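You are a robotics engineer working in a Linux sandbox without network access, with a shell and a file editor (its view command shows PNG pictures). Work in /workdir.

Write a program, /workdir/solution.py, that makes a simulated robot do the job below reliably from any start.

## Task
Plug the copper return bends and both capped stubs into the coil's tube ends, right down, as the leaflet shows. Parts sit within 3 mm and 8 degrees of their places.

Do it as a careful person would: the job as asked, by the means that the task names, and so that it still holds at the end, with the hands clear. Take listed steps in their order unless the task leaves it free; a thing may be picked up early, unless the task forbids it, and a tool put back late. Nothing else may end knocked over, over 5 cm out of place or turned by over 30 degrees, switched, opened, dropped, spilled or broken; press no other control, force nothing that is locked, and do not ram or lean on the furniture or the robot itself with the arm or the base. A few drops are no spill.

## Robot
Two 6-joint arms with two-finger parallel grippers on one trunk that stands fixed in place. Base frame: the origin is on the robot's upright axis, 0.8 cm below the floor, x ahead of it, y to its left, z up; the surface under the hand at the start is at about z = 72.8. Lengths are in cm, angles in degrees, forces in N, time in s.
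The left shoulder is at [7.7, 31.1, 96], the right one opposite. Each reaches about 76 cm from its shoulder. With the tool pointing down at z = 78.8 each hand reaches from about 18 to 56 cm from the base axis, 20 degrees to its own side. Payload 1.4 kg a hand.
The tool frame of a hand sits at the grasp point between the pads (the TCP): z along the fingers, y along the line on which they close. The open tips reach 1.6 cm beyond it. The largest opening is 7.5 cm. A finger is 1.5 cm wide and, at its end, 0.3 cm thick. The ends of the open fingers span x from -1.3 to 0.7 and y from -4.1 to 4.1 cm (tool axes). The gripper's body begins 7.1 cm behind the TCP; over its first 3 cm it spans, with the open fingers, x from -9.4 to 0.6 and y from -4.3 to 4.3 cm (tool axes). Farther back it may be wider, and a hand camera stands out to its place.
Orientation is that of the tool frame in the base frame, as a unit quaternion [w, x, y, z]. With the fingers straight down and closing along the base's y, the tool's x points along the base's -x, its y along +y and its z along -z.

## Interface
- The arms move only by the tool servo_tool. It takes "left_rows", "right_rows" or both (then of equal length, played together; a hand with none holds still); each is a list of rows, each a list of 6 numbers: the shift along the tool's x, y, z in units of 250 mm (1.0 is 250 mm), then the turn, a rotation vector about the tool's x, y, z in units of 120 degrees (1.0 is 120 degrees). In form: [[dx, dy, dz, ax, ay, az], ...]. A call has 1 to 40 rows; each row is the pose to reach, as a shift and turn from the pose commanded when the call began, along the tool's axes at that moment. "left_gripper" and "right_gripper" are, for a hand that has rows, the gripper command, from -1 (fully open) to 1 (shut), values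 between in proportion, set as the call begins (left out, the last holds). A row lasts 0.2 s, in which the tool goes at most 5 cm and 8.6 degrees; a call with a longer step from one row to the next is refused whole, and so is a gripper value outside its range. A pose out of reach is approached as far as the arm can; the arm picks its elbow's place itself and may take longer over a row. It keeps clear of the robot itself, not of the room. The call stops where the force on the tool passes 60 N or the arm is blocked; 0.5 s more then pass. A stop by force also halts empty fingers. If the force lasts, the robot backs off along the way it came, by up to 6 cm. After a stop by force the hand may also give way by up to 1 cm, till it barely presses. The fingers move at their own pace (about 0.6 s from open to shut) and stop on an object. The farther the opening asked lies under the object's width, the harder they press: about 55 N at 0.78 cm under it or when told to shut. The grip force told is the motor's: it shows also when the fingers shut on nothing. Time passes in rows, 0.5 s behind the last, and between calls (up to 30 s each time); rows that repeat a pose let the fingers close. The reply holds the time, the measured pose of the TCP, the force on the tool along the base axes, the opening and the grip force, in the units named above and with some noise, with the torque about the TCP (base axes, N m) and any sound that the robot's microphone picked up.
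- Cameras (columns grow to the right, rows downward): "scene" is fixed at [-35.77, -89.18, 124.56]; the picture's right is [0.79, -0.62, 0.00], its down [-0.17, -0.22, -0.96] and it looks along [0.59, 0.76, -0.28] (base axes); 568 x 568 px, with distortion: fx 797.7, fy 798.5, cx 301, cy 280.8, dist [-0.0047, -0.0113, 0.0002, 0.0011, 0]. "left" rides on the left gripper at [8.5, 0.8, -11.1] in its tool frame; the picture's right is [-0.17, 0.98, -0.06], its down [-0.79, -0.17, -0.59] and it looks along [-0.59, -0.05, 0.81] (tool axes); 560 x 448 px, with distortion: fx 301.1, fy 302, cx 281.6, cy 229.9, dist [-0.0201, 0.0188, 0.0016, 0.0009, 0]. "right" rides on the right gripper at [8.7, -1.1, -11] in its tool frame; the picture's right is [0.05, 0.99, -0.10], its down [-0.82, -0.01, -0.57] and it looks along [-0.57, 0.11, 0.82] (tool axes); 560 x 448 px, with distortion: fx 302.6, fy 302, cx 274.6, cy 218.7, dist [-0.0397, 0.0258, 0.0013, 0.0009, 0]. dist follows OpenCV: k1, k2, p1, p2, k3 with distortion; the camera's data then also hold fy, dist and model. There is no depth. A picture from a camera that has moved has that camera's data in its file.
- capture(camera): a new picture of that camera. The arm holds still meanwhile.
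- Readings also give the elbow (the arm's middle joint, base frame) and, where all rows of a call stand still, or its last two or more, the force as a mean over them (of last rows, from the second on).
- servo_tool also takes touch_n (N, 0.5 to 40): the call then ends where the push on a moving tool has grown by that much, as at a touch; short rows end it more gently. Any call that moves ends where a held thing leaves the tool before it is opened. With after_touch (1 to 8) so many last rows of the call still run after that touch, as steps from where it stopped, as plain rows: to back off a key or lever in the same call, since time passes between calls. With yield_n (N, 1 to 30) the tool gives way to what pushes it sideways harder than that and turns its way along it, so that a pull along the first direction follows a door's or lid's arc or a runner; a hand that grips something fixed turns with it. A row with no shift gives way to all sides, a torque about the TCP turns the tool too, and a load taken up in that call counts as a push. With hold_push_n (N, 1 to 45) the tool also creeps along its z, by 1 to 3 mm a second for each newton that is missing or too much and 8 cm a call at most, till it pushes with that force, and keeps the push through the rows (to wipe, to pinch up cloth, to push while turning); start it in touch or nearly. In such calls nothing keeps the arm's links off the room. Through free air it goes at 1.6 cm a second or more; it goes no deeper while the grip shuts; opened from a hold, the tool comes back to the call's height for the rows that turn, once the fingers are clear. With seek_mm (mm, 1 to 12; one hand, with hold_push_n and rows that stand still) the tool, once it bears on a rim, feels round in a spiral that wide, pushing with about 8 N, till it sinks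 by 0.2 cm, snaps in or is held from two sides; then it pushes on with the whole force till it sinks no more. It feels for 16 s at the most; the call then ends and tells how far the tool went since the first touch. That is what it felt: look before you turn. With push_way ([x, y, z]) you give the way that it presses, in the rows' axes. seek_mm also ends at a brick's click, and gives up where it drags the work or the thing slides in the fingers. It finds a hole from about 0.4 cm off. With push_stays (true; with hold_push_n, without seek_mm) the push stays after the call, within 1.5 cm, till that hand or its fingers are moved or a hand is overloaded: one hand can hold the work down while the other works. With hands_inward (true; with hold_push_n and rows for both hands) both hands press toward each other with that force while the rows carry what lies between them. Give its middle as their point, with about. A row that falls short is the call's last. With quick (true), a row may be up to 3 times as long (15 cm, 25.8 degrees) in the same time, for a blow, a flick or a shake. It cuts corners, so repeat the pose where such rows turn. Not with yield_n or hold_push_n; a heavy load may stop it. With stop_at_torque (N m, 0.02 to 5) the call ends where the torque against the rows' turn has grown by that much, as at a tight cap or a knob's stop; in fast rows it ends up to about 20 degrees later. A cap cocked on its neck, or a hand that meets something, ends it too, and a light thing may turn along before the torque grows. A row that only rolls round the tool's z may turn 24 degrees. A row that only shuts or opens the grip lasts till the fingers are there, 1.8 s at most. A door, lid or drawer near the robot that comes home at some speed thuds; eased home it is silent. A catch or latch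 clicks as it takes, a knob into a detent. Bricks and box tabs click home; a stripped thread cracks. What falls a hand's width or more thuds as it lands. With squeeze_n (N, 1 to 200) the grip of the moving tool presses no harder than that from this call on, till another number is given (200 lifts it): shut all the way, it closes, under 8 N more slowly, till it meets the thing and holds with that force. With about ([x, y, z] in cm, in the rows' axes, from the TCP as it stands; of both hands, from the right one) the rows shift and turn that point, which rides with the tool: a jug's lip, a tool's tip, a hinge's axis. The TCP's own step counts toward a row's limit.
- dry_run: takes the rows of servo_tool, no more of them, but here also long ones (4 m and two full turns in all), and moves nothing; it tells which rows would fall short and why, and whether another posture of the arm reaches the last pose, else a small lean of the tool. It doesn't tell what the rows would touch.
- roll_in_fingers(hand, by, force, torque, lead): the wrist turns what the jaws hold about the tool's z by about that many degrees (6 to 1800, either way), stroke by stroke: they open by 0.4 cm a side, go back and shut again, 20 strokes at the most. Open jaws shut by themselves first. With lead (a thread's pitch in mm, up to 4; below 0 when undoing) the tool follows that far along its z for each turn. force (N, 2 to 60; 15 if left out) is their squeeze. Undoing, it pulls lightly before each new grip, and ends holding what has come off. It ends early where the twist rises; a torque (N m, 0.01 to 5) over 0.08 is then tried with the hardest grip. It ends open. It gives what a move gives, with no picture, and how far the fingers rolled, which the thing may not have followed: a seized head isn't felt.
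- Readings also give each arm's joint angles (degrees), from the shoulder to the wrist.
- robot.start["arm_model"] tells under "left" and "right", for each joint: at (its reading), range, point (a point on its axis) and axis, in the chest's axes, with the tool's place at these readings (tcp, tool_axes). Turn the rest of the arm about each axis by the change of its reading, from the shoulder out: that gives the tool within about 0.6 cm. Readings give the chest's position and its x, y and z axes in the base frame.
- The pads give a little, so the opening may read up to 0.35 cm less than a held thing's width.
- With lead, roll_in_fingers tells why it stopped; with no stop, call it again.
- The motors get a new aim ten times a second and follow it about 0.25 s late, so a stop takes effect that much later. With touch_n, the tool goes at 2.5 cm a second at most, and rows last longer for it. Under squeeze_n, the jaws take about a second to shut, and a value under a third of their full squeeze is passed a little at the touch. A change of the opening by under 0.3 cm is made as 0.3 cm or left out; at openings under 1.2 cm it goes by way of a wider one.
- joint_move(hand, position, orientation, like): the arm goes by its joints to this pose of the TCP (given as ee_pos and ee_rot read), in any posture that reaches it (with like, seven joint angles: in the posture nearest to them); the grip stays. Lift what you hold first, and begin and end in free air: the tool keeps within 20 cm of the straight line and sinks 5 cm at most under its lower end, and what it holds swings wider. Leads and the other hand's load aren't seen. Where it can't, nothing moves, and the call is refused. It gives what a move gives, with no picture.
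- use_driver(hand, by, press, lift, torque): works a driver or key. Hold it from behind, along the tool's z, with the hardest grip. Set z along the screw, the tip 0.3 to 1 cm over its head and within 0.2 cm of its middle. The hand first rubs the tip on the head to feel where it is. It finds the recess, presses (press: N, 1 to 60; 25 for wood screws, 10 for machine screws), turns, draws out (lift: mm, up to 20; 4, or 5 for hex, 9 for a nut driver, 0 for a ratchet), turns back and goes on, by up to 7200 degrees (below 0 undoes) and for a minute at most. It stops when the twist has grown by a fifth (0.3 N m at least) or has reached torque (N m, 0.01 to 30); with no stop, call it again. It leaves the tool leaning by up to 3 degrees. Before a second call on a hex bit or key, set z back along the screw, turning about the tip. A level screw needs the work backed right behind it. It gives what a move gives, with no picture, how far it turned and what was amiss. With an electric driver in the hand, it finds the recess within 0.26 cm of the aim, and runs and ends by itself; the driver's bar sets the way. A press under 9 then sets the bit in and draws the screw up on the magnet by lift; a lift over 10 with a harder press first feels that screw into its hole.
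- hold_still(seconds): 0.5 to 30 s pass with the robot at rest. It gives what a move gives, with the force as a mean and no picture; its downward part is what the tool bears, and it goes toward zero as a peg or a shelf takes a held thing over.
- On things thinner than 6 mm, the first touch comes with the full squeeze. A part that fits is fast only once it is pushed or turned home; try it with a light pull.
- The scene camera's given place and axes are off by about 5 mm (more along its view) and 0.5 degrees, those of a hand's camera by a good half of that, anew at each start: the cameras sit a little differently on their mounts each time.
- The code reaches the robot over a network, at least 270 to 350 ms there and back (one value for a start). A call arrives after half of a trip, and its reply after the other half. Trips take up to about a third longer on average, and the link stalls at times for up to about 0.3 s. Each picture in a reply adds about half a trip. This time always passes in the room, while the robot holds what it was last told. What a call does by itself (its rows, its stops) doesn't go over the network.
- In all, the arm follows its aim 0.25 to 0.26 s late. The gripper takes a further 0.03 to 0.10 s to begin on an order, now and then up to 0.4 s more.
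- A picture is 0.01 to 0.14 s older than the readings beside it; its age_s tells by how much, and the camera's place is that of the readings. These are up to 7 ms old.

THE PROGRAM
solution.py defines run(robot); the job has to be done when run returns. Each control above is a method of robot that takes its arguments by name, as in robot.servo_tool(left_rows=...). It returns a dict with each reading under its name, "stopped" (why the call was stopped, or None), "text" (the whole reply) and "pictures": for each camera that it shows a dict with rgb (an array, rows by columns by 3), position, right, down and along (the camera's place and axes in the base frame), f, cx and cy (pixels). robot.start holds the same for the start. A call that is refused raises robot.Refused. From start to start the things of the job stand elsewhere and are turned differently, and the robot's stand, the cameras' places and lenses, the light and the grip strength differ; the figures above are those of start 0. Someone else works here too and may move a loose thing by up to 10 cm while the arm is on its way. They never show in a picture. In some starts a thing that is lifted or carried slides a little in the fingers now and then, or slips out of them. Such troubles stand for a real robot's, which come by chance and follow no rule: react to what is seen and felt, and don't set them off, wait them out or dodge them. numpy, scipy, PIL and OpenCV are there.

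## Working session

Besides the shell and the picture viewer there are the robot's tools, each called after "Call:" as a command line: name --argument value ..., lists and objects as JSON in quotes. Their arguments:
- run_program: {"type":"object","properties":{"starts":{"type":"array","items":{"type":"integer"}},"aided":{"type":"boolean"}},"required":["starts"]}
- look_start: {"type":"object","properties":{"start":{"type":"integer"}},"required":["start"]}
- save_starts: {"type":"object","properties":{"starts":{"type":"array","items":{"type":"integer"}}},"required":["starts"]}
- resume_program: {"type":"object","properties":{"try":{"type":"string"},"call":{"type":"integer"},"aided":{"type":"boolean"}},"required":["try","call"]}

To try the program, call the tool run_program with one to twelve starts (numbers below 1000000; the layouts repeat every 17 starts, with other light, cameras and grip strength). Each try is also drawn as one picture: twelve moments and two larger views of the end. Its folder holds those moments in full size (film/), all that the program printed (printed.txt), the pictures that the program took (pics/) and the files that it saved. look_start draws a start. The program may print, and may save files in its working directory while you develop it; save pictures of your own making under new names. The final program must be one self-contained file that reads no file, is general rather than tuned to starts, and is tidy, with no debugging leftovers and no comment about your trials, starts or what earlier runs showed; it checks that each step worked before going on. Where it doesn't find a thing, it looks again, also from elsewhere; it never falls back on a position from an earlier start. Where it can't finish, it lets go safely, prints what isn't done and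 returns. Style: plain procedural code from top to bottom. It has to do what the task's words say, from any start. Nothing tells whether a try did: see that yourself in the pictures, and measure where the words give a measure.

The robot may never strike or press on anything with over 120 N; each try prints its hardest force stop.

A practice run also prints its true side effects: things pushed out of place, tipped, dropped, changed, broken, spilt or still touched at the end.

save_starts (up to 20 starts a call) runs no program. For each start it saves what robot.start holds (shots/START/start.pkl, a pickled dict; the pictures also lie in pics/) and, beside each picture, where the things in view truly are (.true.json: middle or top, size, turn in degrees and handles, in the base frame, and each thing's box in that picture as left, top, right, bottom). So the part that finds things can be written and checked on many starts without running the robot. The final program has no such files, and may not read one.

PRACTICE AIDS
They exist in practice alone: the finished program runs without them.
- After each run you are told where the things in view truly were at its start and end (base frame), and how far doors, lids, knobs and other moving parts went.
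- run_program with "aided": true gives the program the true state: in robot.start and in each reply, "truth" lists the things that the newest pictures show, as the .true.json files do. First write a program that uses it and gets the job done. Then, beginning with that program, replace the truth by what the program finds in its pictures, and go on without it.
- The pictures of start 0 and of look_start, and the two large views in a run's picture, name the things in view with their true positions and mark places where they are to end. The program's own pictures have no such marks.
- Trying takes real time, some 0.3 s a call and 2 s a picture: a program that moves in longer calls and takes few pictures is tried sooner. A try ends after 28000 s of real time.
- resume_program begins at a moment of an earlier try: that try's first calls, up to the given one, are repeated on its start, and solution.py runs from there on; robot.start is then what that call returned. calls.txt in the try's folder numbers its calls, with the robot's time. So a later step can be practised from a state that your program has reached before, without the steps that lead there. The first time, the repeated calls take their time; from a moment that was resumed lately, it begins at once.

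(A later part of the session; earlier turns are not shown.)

```bash
cd /workdir && cat src/c_motion.py src/d_survey.py
```

```text
# ---------------------------------------------------------------- keeping clear

def placed_balls(pose, balls):
    return np.c_[carry(pose, balls[:, :3]), balls[:, 3]]


def hand_balls(opening):
    fingers = FINGER_BALLS + [0, opening / 2, 0, 0]
    return np.vstack([fingers, fingers * [1, -1, 1, 1], BODY_BALLS])


def link_balls(arm, joints):
    """Balls that fill the arm from its foot to the wrist."""
    points, errors = forward(arm, joints)[2], arm["errors"]
    points = np.vstack([points[:1], np.linspace(*points[1:3], 6)[:-1], np.linspace(*points[2:4], 5), points[4:]])
    return np.c_[(points - errors[:3]) @ spin(np.radians(errors[3:6])) / errors[6], np.full(len(points), 4.5)]


def shoulder(arm):
    return link_balls(arm, arm["joints"])[0, :3]


def thing_balls(things):
    return np.vstack([placed_balls(thing["pose"], SHAPES[thing["kind"]]["balls"][::2]) for thing in things])


def load_balls(arm):
    """The hand with what it holds, in the tool's frame."""
    return np.vstack([hand_balls(arm["opening"])] + ([thing_balls([arm["held"]])] if arm["held"] else []))


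def all_but(job, part=None):
    return [thing for thing in job["loose"] + job["seated"] if thing is not part]


def obstacles(job, arm, but=None):
    """Balls that fill the tube ends, the parts and the other arm."""
    other = arm["partner"]
    return np.vstack([thing_balls([CUPS] + all_but(job, but)),
                      placed_balls(tool_pose(other), load_balls(other)[::2]) + [0, 0, 0, 1.5],
                      link_balls(other, other["joints"]) + [0, 0, 0, 1.5]])


def free_space(arm, balls, others):
    """Each ball's distance from the bench, the coil, the leaflet, the tools behind, the robot's stand and others."""
    points, (x, y, z) = balls[:, :3], balls[:, :3].T
    outside = np.maximum(BOXES[:, 0] - points[:, None], points[:, None] - BOXES[:, 1])
    base = carry(to_base(arm["errors"], np.eye(4)), points * arm["errors"][6])
    return np.min([(norm(np.maximum(outside, 0), axis=2) + np.minimum(outside.max(2), 0)).min(1), z - BENCH,
                   np.max([(5.7 + 0.5 * (z - BENCH) - x) * 0.89, y - 10, -36 - y, z - BENCH - 27], 0),
                   np.maximum(8 - x, z - BENCH - 4), np.max([2.5 - x, y + 36, z - BENCH - 3.5], 0),
                   np.minimum(np.maximum(base[:, 0] - 15, base[:, 2] - 90), base[:, 0] - 5),
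                   (cdist(points, others[:, :3]) - others[:, 3]).min(1)], 0) - balls[:, 3]


def clearance(arm, joints, others):
    balls, links = placed_balls(tool_at(arm, joints), load_balls(arm)), link_balls(arm, joints)
    return min(free_space(arm, np.vstack([balls, links[7:]]), others).min(),
               (cdist(links[:5, :3], balls[:, :3]) - balls[:, 3]).min() - 4.5)


def sweep(arm, start, goal, step):
    """Evenly spaced joint angles after start up to goal; no part of the hand goes much over step between two."""
    poses = [forward(arm, joints)[0] for joints in np.linspace(start, goal, 7)]
    longest = 6 * max(max(norm(d[:3]), 24 * norm(d[3:])) for d in map(gap, poses[1:], poses))
    return list(np.linspace(start, goal, int(longest / step) + 2)[1:])


def passable(arm, start, goal, others):
    """Whether the way between two postures keeps clear; near its ends it may be as tight as they are."""
    ends = [(tool_at(arm, q)[:3, 3], clearance(arm, q, others) - 0.3) for q in (start, goal)]
    for joints in sweep(arm, start, goal, 1.8)[:-1]:
        place = tool_at(arm, joints)[:3, 3]
        if clearance(arm, joints, others) < min([2.0] + [room + 0.08 * norm(place - end) for end, room in ends]):
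            return False
    return True


def way_points(arm, start, goal):
    """Postures worth trying on the way: above both ends, and scattered between them."""
    found = [start + share * (goal - start) + RANDOM.normal([0, -0.25, -0.1, 0.1, 0, 0], 0.3)
             for share in RANDOM.uniform(-0.1, 1.1, 60)]
    for joints, height, pull in product((start, goal), (4, 10, 17, 23), (0, 4, 9, -4)):
        pose = tool_at(arm, joints)
        inward = unit((shoulder(arm) - pose[:3, 3]) * [1, 1, 0])
        found.append(reach(arm, moved(pose, inward * pull + [0, 0, height]), joints))
    return [joints for joints in found if joints is not None and leeway(arm, joints) > 5]


def route(arm, goal, others):
    """The shortest chain of postures found that leads clear of everything to the goal; None if there is none."""
    stops = [arm["joints"], goal]
    if passable(arm, *stops, others):
        return stops
    stops += [joints for joints in way_points(arm, *stops) if clearance(arm, joints, others) > 2.3]
    places = np.array(stops) * [5, 5, 4, 2, 2, 1]
    lengths, tried = cdist(places, places) + 0.5, set()
    while len(tried) < 400:
        chain, onward = [0], dijkstra(lengths, indices=1, return_predecessors=True)[1]
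        if onward[0] < 0:
            break
        while chain[-1] != 1:
            chain.append(onward[chain[-1]])
        for a, b in set(zip(chain, chain[1:])) - tried:
            tried.add((a, b))
            if not passable(arm, stops[a], stops[b], others):
                lengths[a, b] = lengths[b, a] = 0
                break
        else:
            return [stops[i] for i in chain]
    return None


# ---------------------------------------------------------------- moving

def send(arm, commands, opening=None):
    """Sends joint commands as rows; gives why the call ended early, if it did."""
    side, origin = arm["side"], inv(forward(arm, arm["command"])[0])
    order = {side + "_rows": [(gap(origin @ forward(arm, c)[0], np.eye(4)) / ROW_UNITS).tolist() for c in commands]}
    if opening is not None:
        order[side + "_gripper"] = float(np.clip(1 - opening / 3.75, -1, 1))
    try:
        reply = arm["robot"].servo_tool(quick=True, **order)
    except arm["robot"].Refused as refusal:
        raise Setback(f"a move was refused: {refusal}")
    arm["command"] = commands[-1]
    note_reply(arm, reply)
    note_reply(arm["partner"], reply)
    return reply["stopped"] or ("out of reach" if "out of reach" in reply["text"] else None)


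def anchor(arm):
    """Makes the commanded pose known again by a joint move to where the tool is."""
    pose = forward(arm, arm["joints"])[0]
    arm["command"], arm["adrift"] = arm["joints"], False
    try:
        note_reply(arm, arm["robot"].joint_move(
            hand=arm["side"], position=pose[:3, 3].tolist(), like=np.degrees(np.insert(arm["joints"], 2, 0)).tolist(),
            orientation=np.roll(Rotation.from_matrix(pose[:3, :3]).as_quat(), 1).tolist()))
    except arm["robot"].Refused:
        arm["adrift"] = True


def play(arm, commands, opening=None):
    """Plays joint commands and sees that they ran and that a held part is still there."""
    trouble = send(arm, commands, opening)
    if trouble:
        anchor(arm["partner"])
        anchor(arm)
    if arm["held"] and arm["opening"] < 0.45:
        arm["held"] = None
        raise Setback("the part slipped out of the fingers")
    return not trouble


def follow(arm, path, opening=None, rest=2):
    """Leads the joints along a path, with each command ahead by what the joint's friction holds back."""
    commands, before, last, way = [], arm["joints"], arm["joints"], np.zeros(6)
    for joints in path:
        going = np.abs(joints - last) > np.radians(0.12)
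        way, last = np.where(going, np.sign(joints - last), way), np.where(going, joints, last)
        commands.append(joints + way * np.where(way > 0, *arm["friction"]))
    commands += commands[-1:] * rest
    if not all(play(arm, commands[first:first + 40], opening) for first in range(0, len(commands), 40)):
        return False
    lag = np.clip((arm["command"] - arm["joints"]) * way, 0.4 * FRICTION, 1.8 * FRICTION)
    telling = np.array([way > 0, way < 0]) & ((arm["joints"] - before) * way > np.radians(0.8))
    arm["friction"] += 0.4 * (rest == 2) * telling * (lag - arm["friction"])
    return True


def travel(arm, goal, others):
    """Goes to a posture round all obstacles."""
    for _ in range(2):
        chain = None if goal is None else route(arm, goal, others)
        if chain is None:
            raise Setback("there is no clear way")
        path = []
        for a, b in zip(chain, chain[1:]):
            stretch = sweep(arm, a, b, 3.0)
            path += [(a + stretch[0]) / 2] + stretch[:-1] + [b - (b - a) / len(stretch) / 3, b]
        arrived = follow(arm, path, rest=3)
        if arm["adrift"]:
            anchor(arm["partner"])
            anchor(arm)
        if arrived:
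            return
    raise Setback("the arm was held up")


def line(arm, pose, step):
    """Joint angles along the straight way to a pose."""
    start, path, way = tool_at(arm, arm["joints"]), [arm["joints"]], gap(pose, tool_pose(arm))
    for share in np.linspace(0, 1, int(max(norm(way[:3]), 15 * norm(way[3:])) / step) + 2)[1:]:
        path.append(reach(arm, moved(start, share * way), path[-1], 2.0))
        if path[-1] is None:
            raise Setback("a pose is out of reach")
    return path[1:]


def glide(arm, pose, opening=None):
    if not follow(arm, line(arm, pose, 0.6), opening):
        raise Setback("the arm was held up")


def point_jacobian(arm, point):
    """How a point given in the tool's frame shifts, and how the tool turns, with each joint."""
    jacobian = coil_jacobian(arm, arm["joints"])
    jacobian[:3] += np.cross(jacobian[3:].T, tool_pose(arm)[:3, :3] @ point).T
    return jacobian


def trim(arm, rider, goal, weight, enough):
    """Brings a frame that rides on the tool to its goal by flicks of the wrist, which overcome friction by a hair."""
    for _ in range(6):
        slope = weight @ point_jacobian(arm, rider[:3, 3])[:, 3:]
        change = solve(slope.T @ slope + 3 * np.eye(3), slope.T @ weight @ gap(goal, tool_pose(arm) @ rider))
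        if norm(slope @ change) < enough:
            return
        change = np.r_[0, 0, 0, np.clip(change, -0.04, 0.04) * (norm(slope, axis=0) * np.abs(change) > enough / 2.5)]
        calm, way, far = arm["joints"], np.sign(change), np.abs(change) > np.radians(0.7)
        last = calm + far * (change + way * np.where(way > 0, *arm["friction"]))
        flick = np.where(far, last, calm + 2.6 * change + way * np.where(way > 0, *arm["stiction"]))
        play(arm, [calm, flick] + [last] * (1 + far.any()))
        short = np.clip(2 * (calm + change - arm["joints"]) * way, -0.005, 0.005) * ~far
        arm["stiction"] = np.clip(arm["stiction"] + short * [way > 0, way < 0], 0.6 * FRICTION, 2.8 * FRICTION)


# ---------------------------------------------------------------- looking round

def park(job, arm):
    goal = inverse(arm, frame(turn("z", 25 * arm["sign"]) @ turn("y", -10) @ DOWN, (30, 46 * arm["sign"], 100)))
    if norm(goal - arm["joints"]) > 0.2:
        travel(arm, goal, obstacles(job, arm))


def look_at(job, arm, aim, twist, slope, distance, swing=0, keep_off=np.zeros((0, 4))):
    """A picture of a place, taken as nearly as can be with the given twist, slope off the vertical and distance."""
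    others, away, other = np.vstack([obstacles(job, arm), keep_off]), aim - shoulder(arm), arm["partner"]
    heading = np.degrees(np.arctan2(away[1], away[0])) + swing
    screen, opened = placed_balls(tool_pose(other), hand_balls(other["opening"])), dict(arm, opening=7.5)
    screen = screen[norm(screen[:, :3] - aim, axis=1) > 3.5]
    changes = product(range(-32, 33, 8), (0, -25, 25, -50, 50), (0, -15, 15, -30, 30), (0, 3, 6, 10))
    for more, twisted, swung, farther in sorted(changes, key=lambda c: np.abs(c) @ [1, 0.4, 0.8, 2.5]):
        line_of_sight = turn("z", heading + swung) @ turn("y", -min(slope + more, 80))
        rotation = line_of_sight @ turn("z", twist + twisted) @ DOWN @ turn("y", 22)
        eye = aim + line_of_sight[:, 2] * (distance + farther)
        if (cdist(np.linspace(aim, eye, 30), screen[:, :3]) < screen[:, 3] + 0.6).any():
            continue
        joints = reach(arm, frame(rotation, eye - rotation @ arm["mount"][:3, 3]), margin=7.0)
        if joints is not None and clearance(opened, joints, others) > 2.5 and not hidden(eye, np.array([aim]))[0]:
            travel(arm, joints, others)
            if arm["opening"] < 7.2 and not arm["held"]:
                play(arm, [arm["command"]] * 3, 7.5)
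            return snap(arm)
    return None


def learn(arm, seen):
    """Adds a sighting of the coil to the arm's calibration and drops any that disagrees with the rest."""
    arm["sightings"].append(seen)
    misses = calibrate(arm)
    if misses.max() > 4:
        say("drop", arm["side"], seen["share"], seen["count"], misses.argmax(), len(misses), misses.max())
        del arm["sightings"][misses.argmax()]
        calibrate(arm)
    if not arm["partner"]["sightings"]:
        arm["partner"]["errors"][:7] = arm["errors"][:7]


def find_coil(job, arm, view):
    """Finds the coil in a picture although the arm's errors are not well known yet, and learns from it."""
    sure = len(arm["sightings"]) >= 3
    guess = search_coil(view)
    if guess is not None and sure:
        steps = np.vstack([HOLES - HOLES[3], HOLES - HOLES[11]])
        guess = moved(guess, steps[norm(steps - (view["camera"] @ inv(guess))[:3, 3], axis=1).argmin()])
    found = [sight_coil(arm, view, job["seated"]) if sure else None,
             None if guess is None else sight_coil(arm, view, job["seated"], guess)]
    if any(found):
        learn(arm, max(filter(None, found), key=lambda seen: seen["share"]))
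    return any(found)


def measure_arm(job, arm):
    """Looks at the coil from several sides to learn where it is and how the arm and its camera are off."""
    park(job, arm["partner"])
    arm["sightings"] = []
    for aim, slope in (((0, 3, 1), 44), ((0, 16, 1), 44), ((8, 5, 1), 54), ((-6, -10, 1), 38)):
        views = [look_at(job, arm, aim, 20 * arm["sign"], slope, 33)]
        if views[0] and find_coil(job, arm, views[0]):
            break
    else:
        raise Setback("the coil was not found")
    for y, twist, slope, distance in COIL_VIEWS:
        view = look_at(job, arm, (0, y * arm["sign"], 0.1), twist * arm["sign"], slope, distance)
        if view:
            find_coil(job, arm, view)
            views.append(view)
    if len(arm["sightings"]) < 5:
        raise Setback("the coil was not seen well enough")
    sight_fingers(arm, views)
    calibrate(arm)
    say("errors", arm["side"], len(arm["sightings"]), arm["errors"], arm["fingers_seen"], gap(arm["mount"], arm["told_mount"])[:3])


def scan(job, arm, looks):
    """Pictures of places, each given as aim, twist, slope and swing; the coil, where it shows, refines the arm."""
    park(job, arm["partner"])
    views = []
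    for aim, twist, slope, swing in looks:
        view = look_at(job, arm, aim, twist * arm["sign"], slope, 27, swing * arm["sign"])
        seen = view and sight_coil(arm, view, job["seated"])
        if seen and seen["count"] > 120:
            learn(arm, seen)
        views += [view] if view else []
    for view in views:
        view["camera"] = tool_at(arm, view["joints"], view["play"]) @ camera_mount(arm)
    return views


def scan_side(job, arm):
    return scan(job, arm, [((x, y * arm["sign"], -11), *how) for x, y, *how in SIDE_VIEWS])
```

```bash
cd /workdir && cat dev/f_plan.py dev/g_handle.py dev/x2.py dev/x3.py dev/devlog.py dev/build.sh dev/fake.py dev/n.sh
```

```text
# ---------------------------------------------------------------- choosing parts and grips

def make_grip(kind, roll, pitch):
    """The tool's pose in the part's frame, and how awkward that grip is."""
    rotation = turn("y", roll) @ turn("z", 90) @ DOWN @ turn("y", -pitch)
    contact = np.array([-0.2, 0, 0.3 + 0.6 * abs(roll) / 90])
    cost = (roll / 30) ** 2 + ((pitch - 12) / 25) ** 2
    return dict(pose=frame(rotation, [0, 0, GRIP_HEIGHT[kind]] - rotation @ contact), cost=cost, roll=roll, pitch=pitch)


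GRIPS = dict(bend=[make_grip("bend", roll, pitch) for pitch in (-18, -3, 12, 27, 42)
                   for roll in (0, 12, -12, 24, -24, 36, -36, 48, -48, 60, -60, 70, -70, 80, -80, 90, -90)],
             **{kind: [make_grip(kind, 0, pitch) for pitch in range(-10, 75, 8)] for kind in PROFILES})


def alike(kind, pose):
    """The poses in which a part looks the same."""
    return [pose @ frame(turn("z", angle)) for angle in range(0, 360, 180 if kind == "bend" else 20)]


def seat_pose(holes):
    along = HOLES[holes[0]] - HOLES[holes[-1]]
    return frame(turn("z", np.degrees(np.arctan2(-along[0], along[1]))), HOLES[list(holes)].mean(0) - [0, 0, SEAT])


def backed(pose, distance):
    return pose @ frame(place=(0, 0, -distance))


def strain(arm, tool, kind, others, lift):
    """How tight it is to hold a part with the tool there, to draw back from it and to lift it; inf if impossible."""
    if tool[2, 2] > 0.05:
        return np.inf
    balls = hand_balls(WIDTH[kind] + 1.0)
    room = min(free_space(arm, placed_balls(backed(tool, d), balls), others) for d in (0, 1.5, 4))
    postures = [None]
    for pose in (tool, backed(tool, 4), moved(tool, [0, 0, lift])) if room > -0.2 else ():
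        postures.append(reach(arm, pose, postures[-1]))
        if postures[-1] is None:
            break
    if postures[-1] is None or clearance(dict(arm, held=None, opening=2), postures[2], others) < 0.5:
        return np.inf
    return 0.6 / (room + 0.3) + 12 / min(leeway(arm, q) for q in postures[1:])


def holds(job, arm, kind, pose, grips, but=None, lift=2.5):
    """For each grip: how tight it is on a part in that pose, and which of the like poses suits it best."""
    others, poses = obstacles(job, arm, but), alike(kind, pose)
    table = np.array([[strain(arm, p @ grip["pose"], kind, others, lift) for p in poses] for grip in grips])
    return table.min(1), [poses[i] for i in table.argmin(1)]

# ---------------------------------------------------------------- picking up and plugging in

def all_but(job, part):
    return [thing for thing in job["loose"] + job["seated"] if thing is not part]


def pick(job, arm, part, pose, grip):
    """Takes a part, looking again on the way in."""
    kind, others, opening = part["kind"], obstacles(job, arm, part), WIDTH[part["kind"]] + 1.3
    travel(arm, reach(arm, backed(pose @ grip, 4)), others, opening)
    play(arm, [arm["command"]])
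    for distance in (1.8, 0, None):
        doubt = spread((0.4, 0.4, 0.1), (0.5, 0.5, 3)) if distance else spread((0.2, 0.2, 0.06), (0.3, 0.3, 1))
        pose, _, share, count = sight_part([snap(arm)], kind, pose, doubt, all_but(job, part), (12, 7, 4, 2, 2))
        say("part", pose[:3, 3] - part["pose"][:3, 3], share, count, "tool", deg(gap(tool_pose(arm), pose @ grip)))
        if distance is not None:
            glide(arm, backed(pose @ grip, distance))
    trim(arm, np.eye(4), pose @ grip, np.array([1, 1, 1, 2, 2, 2.0]), 0.1)
    play(arm, [arm["joints"]] * 3, 0)
    say("grip", arm["opening"], deg(gap(tool_pose(arm), pose @ grip)))
    job["loose"] = [thing for thing in job["loose"] if thing is not part]
    arm["held"] = dict(kind=kind, pose=inv(tool_pose(arm)) @ pose)
    glide(arm, moved(tool_pose(arm), [0, 0, 2.5]), rest=0)


def held_pose(arm):
    return tool_pose(arm) @ arm["held"]["pose"]


def located_view(job, arm, part):
    """A picture whose camera is located by the tube ends in it."""
    view = snap(arm)
    view["seen"] = sight_coil(arm, view, job["seated"] + [part])
    return view


def sight_held(job, arm, doubt, widths):
    """Measures how the part sits in the fingers, with the cameras of both hands."""
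    kind = arm["held"]["kind"]
    views = [located_view(job, a, dict(kind=kind, pose=held_pose(arm))) for a in (arm, partner(job, arm))]
    pose, _, share, count = sight_part(views, kind, held_pose(arm), doubt, job["seated"], widths)
    say("held", deg(gap(pose, held_pose(arm))), share, count, [v["seen"] and (round(float(v["seen"]["share"]), 2), v["seen"]["count"]) for v in views])
    arm["held"]["pose"] = inv(tool_pose(arm)) @ pose
    return views

def run(robot):
    job=dict(robot=robot,arms=[make_arm(robot,s) for s in('left','right')],loose=[],seated=[])
    park(job,job['arms'][1]);S={};SV=[]
    for arm in job['arms']:
        measure_arm(job,arm)
        c=tru(robot,'evap')[0];sc=c['size'][0]/32.75
        for aim,t,sl,sw in(((-10,8,-11),0,25,0),((-6,24,-11),60,35,-25),((-6,24,-11),0,20,0),((-6,24,-11),-60,35,25)):
            v=look_at(job,arm,np.array(aim)*[1,arm['sign'],1],t*arm['sign'],sl,28,sw*arm['sign'])
            if v: SV.append((arm['side'],slim(v)))
            for t in tru(robot,'bend')+tru(robot,'stub'): S[tuple(np.round(t['centre']))]=t
        park(job,arm)
    C=frame(turn('z',c['yaw']+90),np.r_[c['centre'][:2],c['foot_top_z'][1]]);tc=lambda p:carry(inv(C),p)/sc
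    for t in S.values():
        k=t['name'].split()[0].replace('return','bend')
        job['loose'].append(dict(kind=k,pose=frame(turn('z',t['yaw']-c['yaw']),tc(np.r_[t['centre'][:2],t['foot_top_z'][0]])),tilt=t['tilt']))
    A={a['side']:{k:a[k] for k in a if k!='robot'} for a in job['arms']}
    pickle.dump((SV,job['loose'],A),open('views.pkl','wb'));H=[]
    for kind,holes,want in(('bend',(9,10),0),('bend',(13,14),36),('bend',(1,2),60),('blue',(8,),0),('yellow',(0,),0)):
        best=(np.inf,);T0=seat_pose(holes);GG=GRIPS[kind];mid=[0,0,1.85 if kind=='bend' else 3.5]
        for arm in job['arms']:
            cs,Ts=holds(job,arm,kind,T0,GG,lift=5)
            for part in job['loose']:
                if part['kind']!=kind or part['tilt']: continue
                cp,Ps=holds(job,arm,kind,part['pose'],GG,part)
                tot=cs+cp+[((abs(g['roll'])-want)/20)**2+((g['pitch']-18)/25)**2 for g in GG];i=tot.argmin()
                if tot[i]<best[0]: best=(tot[i],arm,part,GG[i],Ps[i],Ts[i])
        if len(best)==1: say('no plan');continue
        _,arm,part,g,P,T=best;say('PLAN',kind,holes,arm['side'],part['pose'][:3,3],g['roll'],g['pitch'],best[0])
        pick(job,arm,part,P,g['pose']);others=obstacles(job,arm)
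        travel(arm,reach(arm,moved(T,[0,0,4.5])@inv(arm['held']['pose'])),others)
        v=look_at(job,partner(job,arm),T[:3,3]+[0,0,3],0,68,25,keep_off=placed_balls(T@g['pose'],hand_balls(3))+[0,0,0,1.5])
        say('observer',v and v['camera'][:3,3]-T[:3,3])
        def see(tag,d=spread(.1,2),w=(4,3,2,2)):
            V=sight_held(job,arm,d,w);P=held_pose(arm);t=tru(robot,kind,carry(C,sc*carry(P,mid)))
            H.append((tag,kind,arm['side'],[slim(v) for v in V],P))
            say('   ',tag,deg(gap(P,T)),*(('true-est',tc(t[0]['centre'])-carry(P,mid),t[0]['tilt'],'z',tc(t[0]['centre'])[2]-mid[2]) if t else ()));return P
        see('hover',spread(.3,5),(10,6,4,2,2));keep=arm['held']['pose']
        glide(arm,moved(T,[0,0,SEAT+.45])@inv(keep))
        for i in range(4):
            located_view(job,arm,dict(kind=kind,pose=held_pose(arm)));P=held_pose(arm);d=point_jacobian(arm,keep[:3,3])[:3,1]
            goal=moved(T,[0,0,SEAT]+d/d[2]*P[2,3])
            if norm(gap(P,goal)[:2])<.06: break
            trim(arm,keep,goal,np.array([1,1,0,0,0,2.*(kind=='bend')]),.04)
        say('off',i,deg(gap(P,goal)));see('near')
        cmd=arm['joints'].copy();cmd[1]+=(P[2,3]+.7)/-d[2]+arm['friction'][1]
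        r=play(arm,[(cmd+arm['joints'])/2,cmd,cmd]);P=see('plunge')
        for F in(4,9,16,28):
            if P[2,3]>-.1 and F>9: break
            J=point_jacobian(arm,carry(arm['held']['pose'],[0,0,APEX]))[2]/100
            cmd=line(arm,moved(tool_pose(arm),[0,0,-.2]),1)[-1]-J*F/STIFFNESS
            r=play(arm,[(cmd+arm['command'])/2,cmd,cmd,cmd]);P=see('push%d'%F)
        play(arm,[(arm['joints']+arm['command'])/2,arm['joints'],arm['joints']])
        play(arm,[arm['joints']]*2,WIDTH[kind]+1);P=held_pose(arm)
        glide(arm,backed(tool_pose(arm),4));arm['held']['pose']=inv(tool_pose(arm))@P
        see('END',spread(.3,5),(8,5,3,2,2));arm['held']=None
        job['seated'].append(dict(kind=kind,pose=T))
        pickle.dump(H,open('held.pkl','wb'))
        park(job,partner(job,arm));park(job,arm)

def run(robot):
    arms=[make_arm(robot,s) for s in('left','right')];arms[0]['partner'],arms[1]['partner']=arms[::-1]
    job=dict(arms=arms,loose=[],seated=[]);V=[]
    for arm in arms:
        measure_arm(job,arm);V+=[(arm['side'],slim(v)) for v in scan_side(job,arm)]
    A={a['side']:{k:a[k] for k in a if k not in('robot','partner')} for a in arms}
    pickle.dump((V,A),open('views.pkl','wb'))
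    v=look_at(job,arm,(12,-12,0),0,62,36,-20);sight_coil(arm,v);pickle.dump(slim(v),open('leaflet.pkl','wb'))


# ---- dev logging
import pickle, time, traceback, zlib
np.set_printoptions(precision=2, suppress=True, linewidth=200)
LOG, NOTE, TRUTH = [], [], {}
def say(*a):
    NOTE.append(f'[{len(LOG)-1}] ' + ' '.join('%.2f' % x if isinstance(x, float) else str(x) for x in a))
class Spy:
    def __init__(s, robot):
        s.r, s.start, s.Refused = robot, robot.start, robot.Refused
        LOG.append(('start', {}, robot.start, 0)); s.truth = robot.start.get('truth')
    def __getattr__(s, name):
        def call(**k):
            t = time.time()
            try: r = getattr(s.r, name)(**k)
            except s.Refused as e:
                LOG.append((name, k, str(e), 0)); say('REFUSED', name, e); raise
            LOG.append((name, k, r, time.time() - t))
            s.truth = r.get('truth') or s.truth
            extra = [l for l in r['text'].split('\n') if not l.startswith(('left_', 'right_', 'time', 'chest', 'left joints', 'right joints', 'stop'))]
            if name != 'capture' and (r.get('stopped') or extra): say('TEXT', r.get('stopped'), extra)
            return r
        return call
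_run = run
def run(robot):
    t = time.time(); c = time.process_time()
    try: _run(Spy(robot))
    except Exception: print(traceback.format_exc()[-900:])
    finally:
        pickle.dump(LOG, open('log.pkl', 'wb')); open('note.txt', 'w').write('\n'.join(NOTE) + '\n')
        print('calls', len(LOG), 'real', int(time.time() - t), 'cpu', int(time.process_time() - c))
def deg(g): return np.r_[g[:3],np.degrees(g[3:])]
def slim(v): return {k:v[k] for k in v if k not in('light','tones','hand')}
def tru(robot,name,near=None):
    T=[t for t in robot.truth if name in t['name']]
    if near is not None and T: T=[min(T,key=lambda t:norm(np.array(t['centre'])-near))]
    return T
#!/bin/bash
# build.sh [extra files]  -> dev solution ; build.sh final -> final solution
cd /workdir
if [ "$1" = final ]; then cat src/*.py | grep -v '^ *say(' > solution.py
else cat src/*.py "$@" dev/devlog.py > solution.py; fi
python3 -m py_compile solution.py && wc -l solution.py; rm -rf __pycache__
import pickle,sys,glob,os
import numpy as np,cv2
from mont import mont
np.set_printoptions(precision=2,suppress=True,linewidth=200)
for _f in sorted(glob.glob('src/*.py')): exec(compile(open(_f).read(),_f,'exec'))
class Fake:
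    Refused=Exception
    def __init__(s,L): s.start=L[0][2];s.L=L;s.i=0
    def capture(s,camera): return s.L[s.i][2]
def truth_parts(start):
    T={}
    for s in (start%17,start%17+17,start):
      for f in glob.glob(f'shots/{s}/pics/*.true.json'):
        for t in json.load(open(f))['things']: T[(t['name'],)+tuple(np.round(np.array(t['centre'])/3))]=t
    return list(T.values())
import json
def say(*a): print(*['%.2f'%x if isinstance(x,float) else x for x in a])
def deg(g): return np.r_[g[:3],np.degrees(g[3:])]
def overlay(v,things,centre=None,half=60,z=4,full=False):
    if centre is None: centre=project(v,v['camera'],carry(things[0][1],[0,0,2 if things[0][0]=='bend' else 3.5]))
    x0,y0=np.int32(centre)-half
    if full: x0=y0=0
    im=cv2.warpAffine(v['rgb'][...,::-1],np.float32([[z,0,-x0*z],[0,z,-y0*z]]),(int(560*z),int(448*z)) if full else (int(2*half*z),)*2,flags=cv2.INTER_CUBIC)
    for k,(kind,P,*col) in enumerate(things):
        if 'hand' not in v: v['hand']=np.zeros(v['rgb'].shape[:2],np.float32)
        for p in silhouette(v,kind,inv(P)@v['camera'],0)[1]: cv2.circle(im,tuple(int(a) for a in np.round((p-[x0,y0])*z)),1,col[0] if col else (0,255,0),-1)
    return im
def replay_cmds(L):
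    """yields (i, side, commands, joints before, joints after, reply)"""
    rb=Fake(L);A={s:make_arm(rb,s) for s in('left','right')}
    for i,(nm,k,r,t) in enumerate(L):
        if nm=='joint_move' and not isinstance(r,str): a=A[k['hand']];a['command']=a['joints'];note_reply(a,r)
        if nm!='servo_tool' or isinstance(r,str): continue
        s='left' if 'left_rows' in k else 'right';a=A[s];T0=forward(a,a['command'])[0];C=[];q=a['command']
        for row in k[s+'_rows']:
            q=inverse(a,T0@moved(np.eye(4),np.array(row)*ROW_UNITS),q);C.append(q)
        b=a['joints'];c0=a['command'];a['command']=q
        for x in A.values(): note_reply(x,r)
        yield i,s,[c0]+C,b,a['joints'],r
        if r['stopped']:
            for x in A.values(): x['command']=x['joints']
def dry(logf='runs/009_start17/log.pkl'):
    L=pickle.load(open(logf,'rb'));rb=Fake(L);arms=[make_arm(rb,s) for s in('left','right')];arms[0]['partner'],arms[1]['partner']=arms[::-1]
    def send(arm,commands,opening=None):
        arm['joints']=arm['command']=commands[-1];arm['rows']=len(commands)
        if opening is not None: arm['opening']=max(opening,1.1)
    globals()['send']=send;globals()['snap']=lambda a:dict(camera=tool_pose(a)@camera_mount(a))
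    return dict(arms=arms,loose=[],seated=[])
#!/bin/bash
cut -c1-220 runs/$1/note.txt | sed 's/  */ /g; s/\[ /[/g; s/ \]/]/g; s/\b0\././g' | grep -v "TEXT None \['stops"
```

```bash
cd /workdir; dev/build.sh dev/x3.py
```

```text
990 solution.py
```

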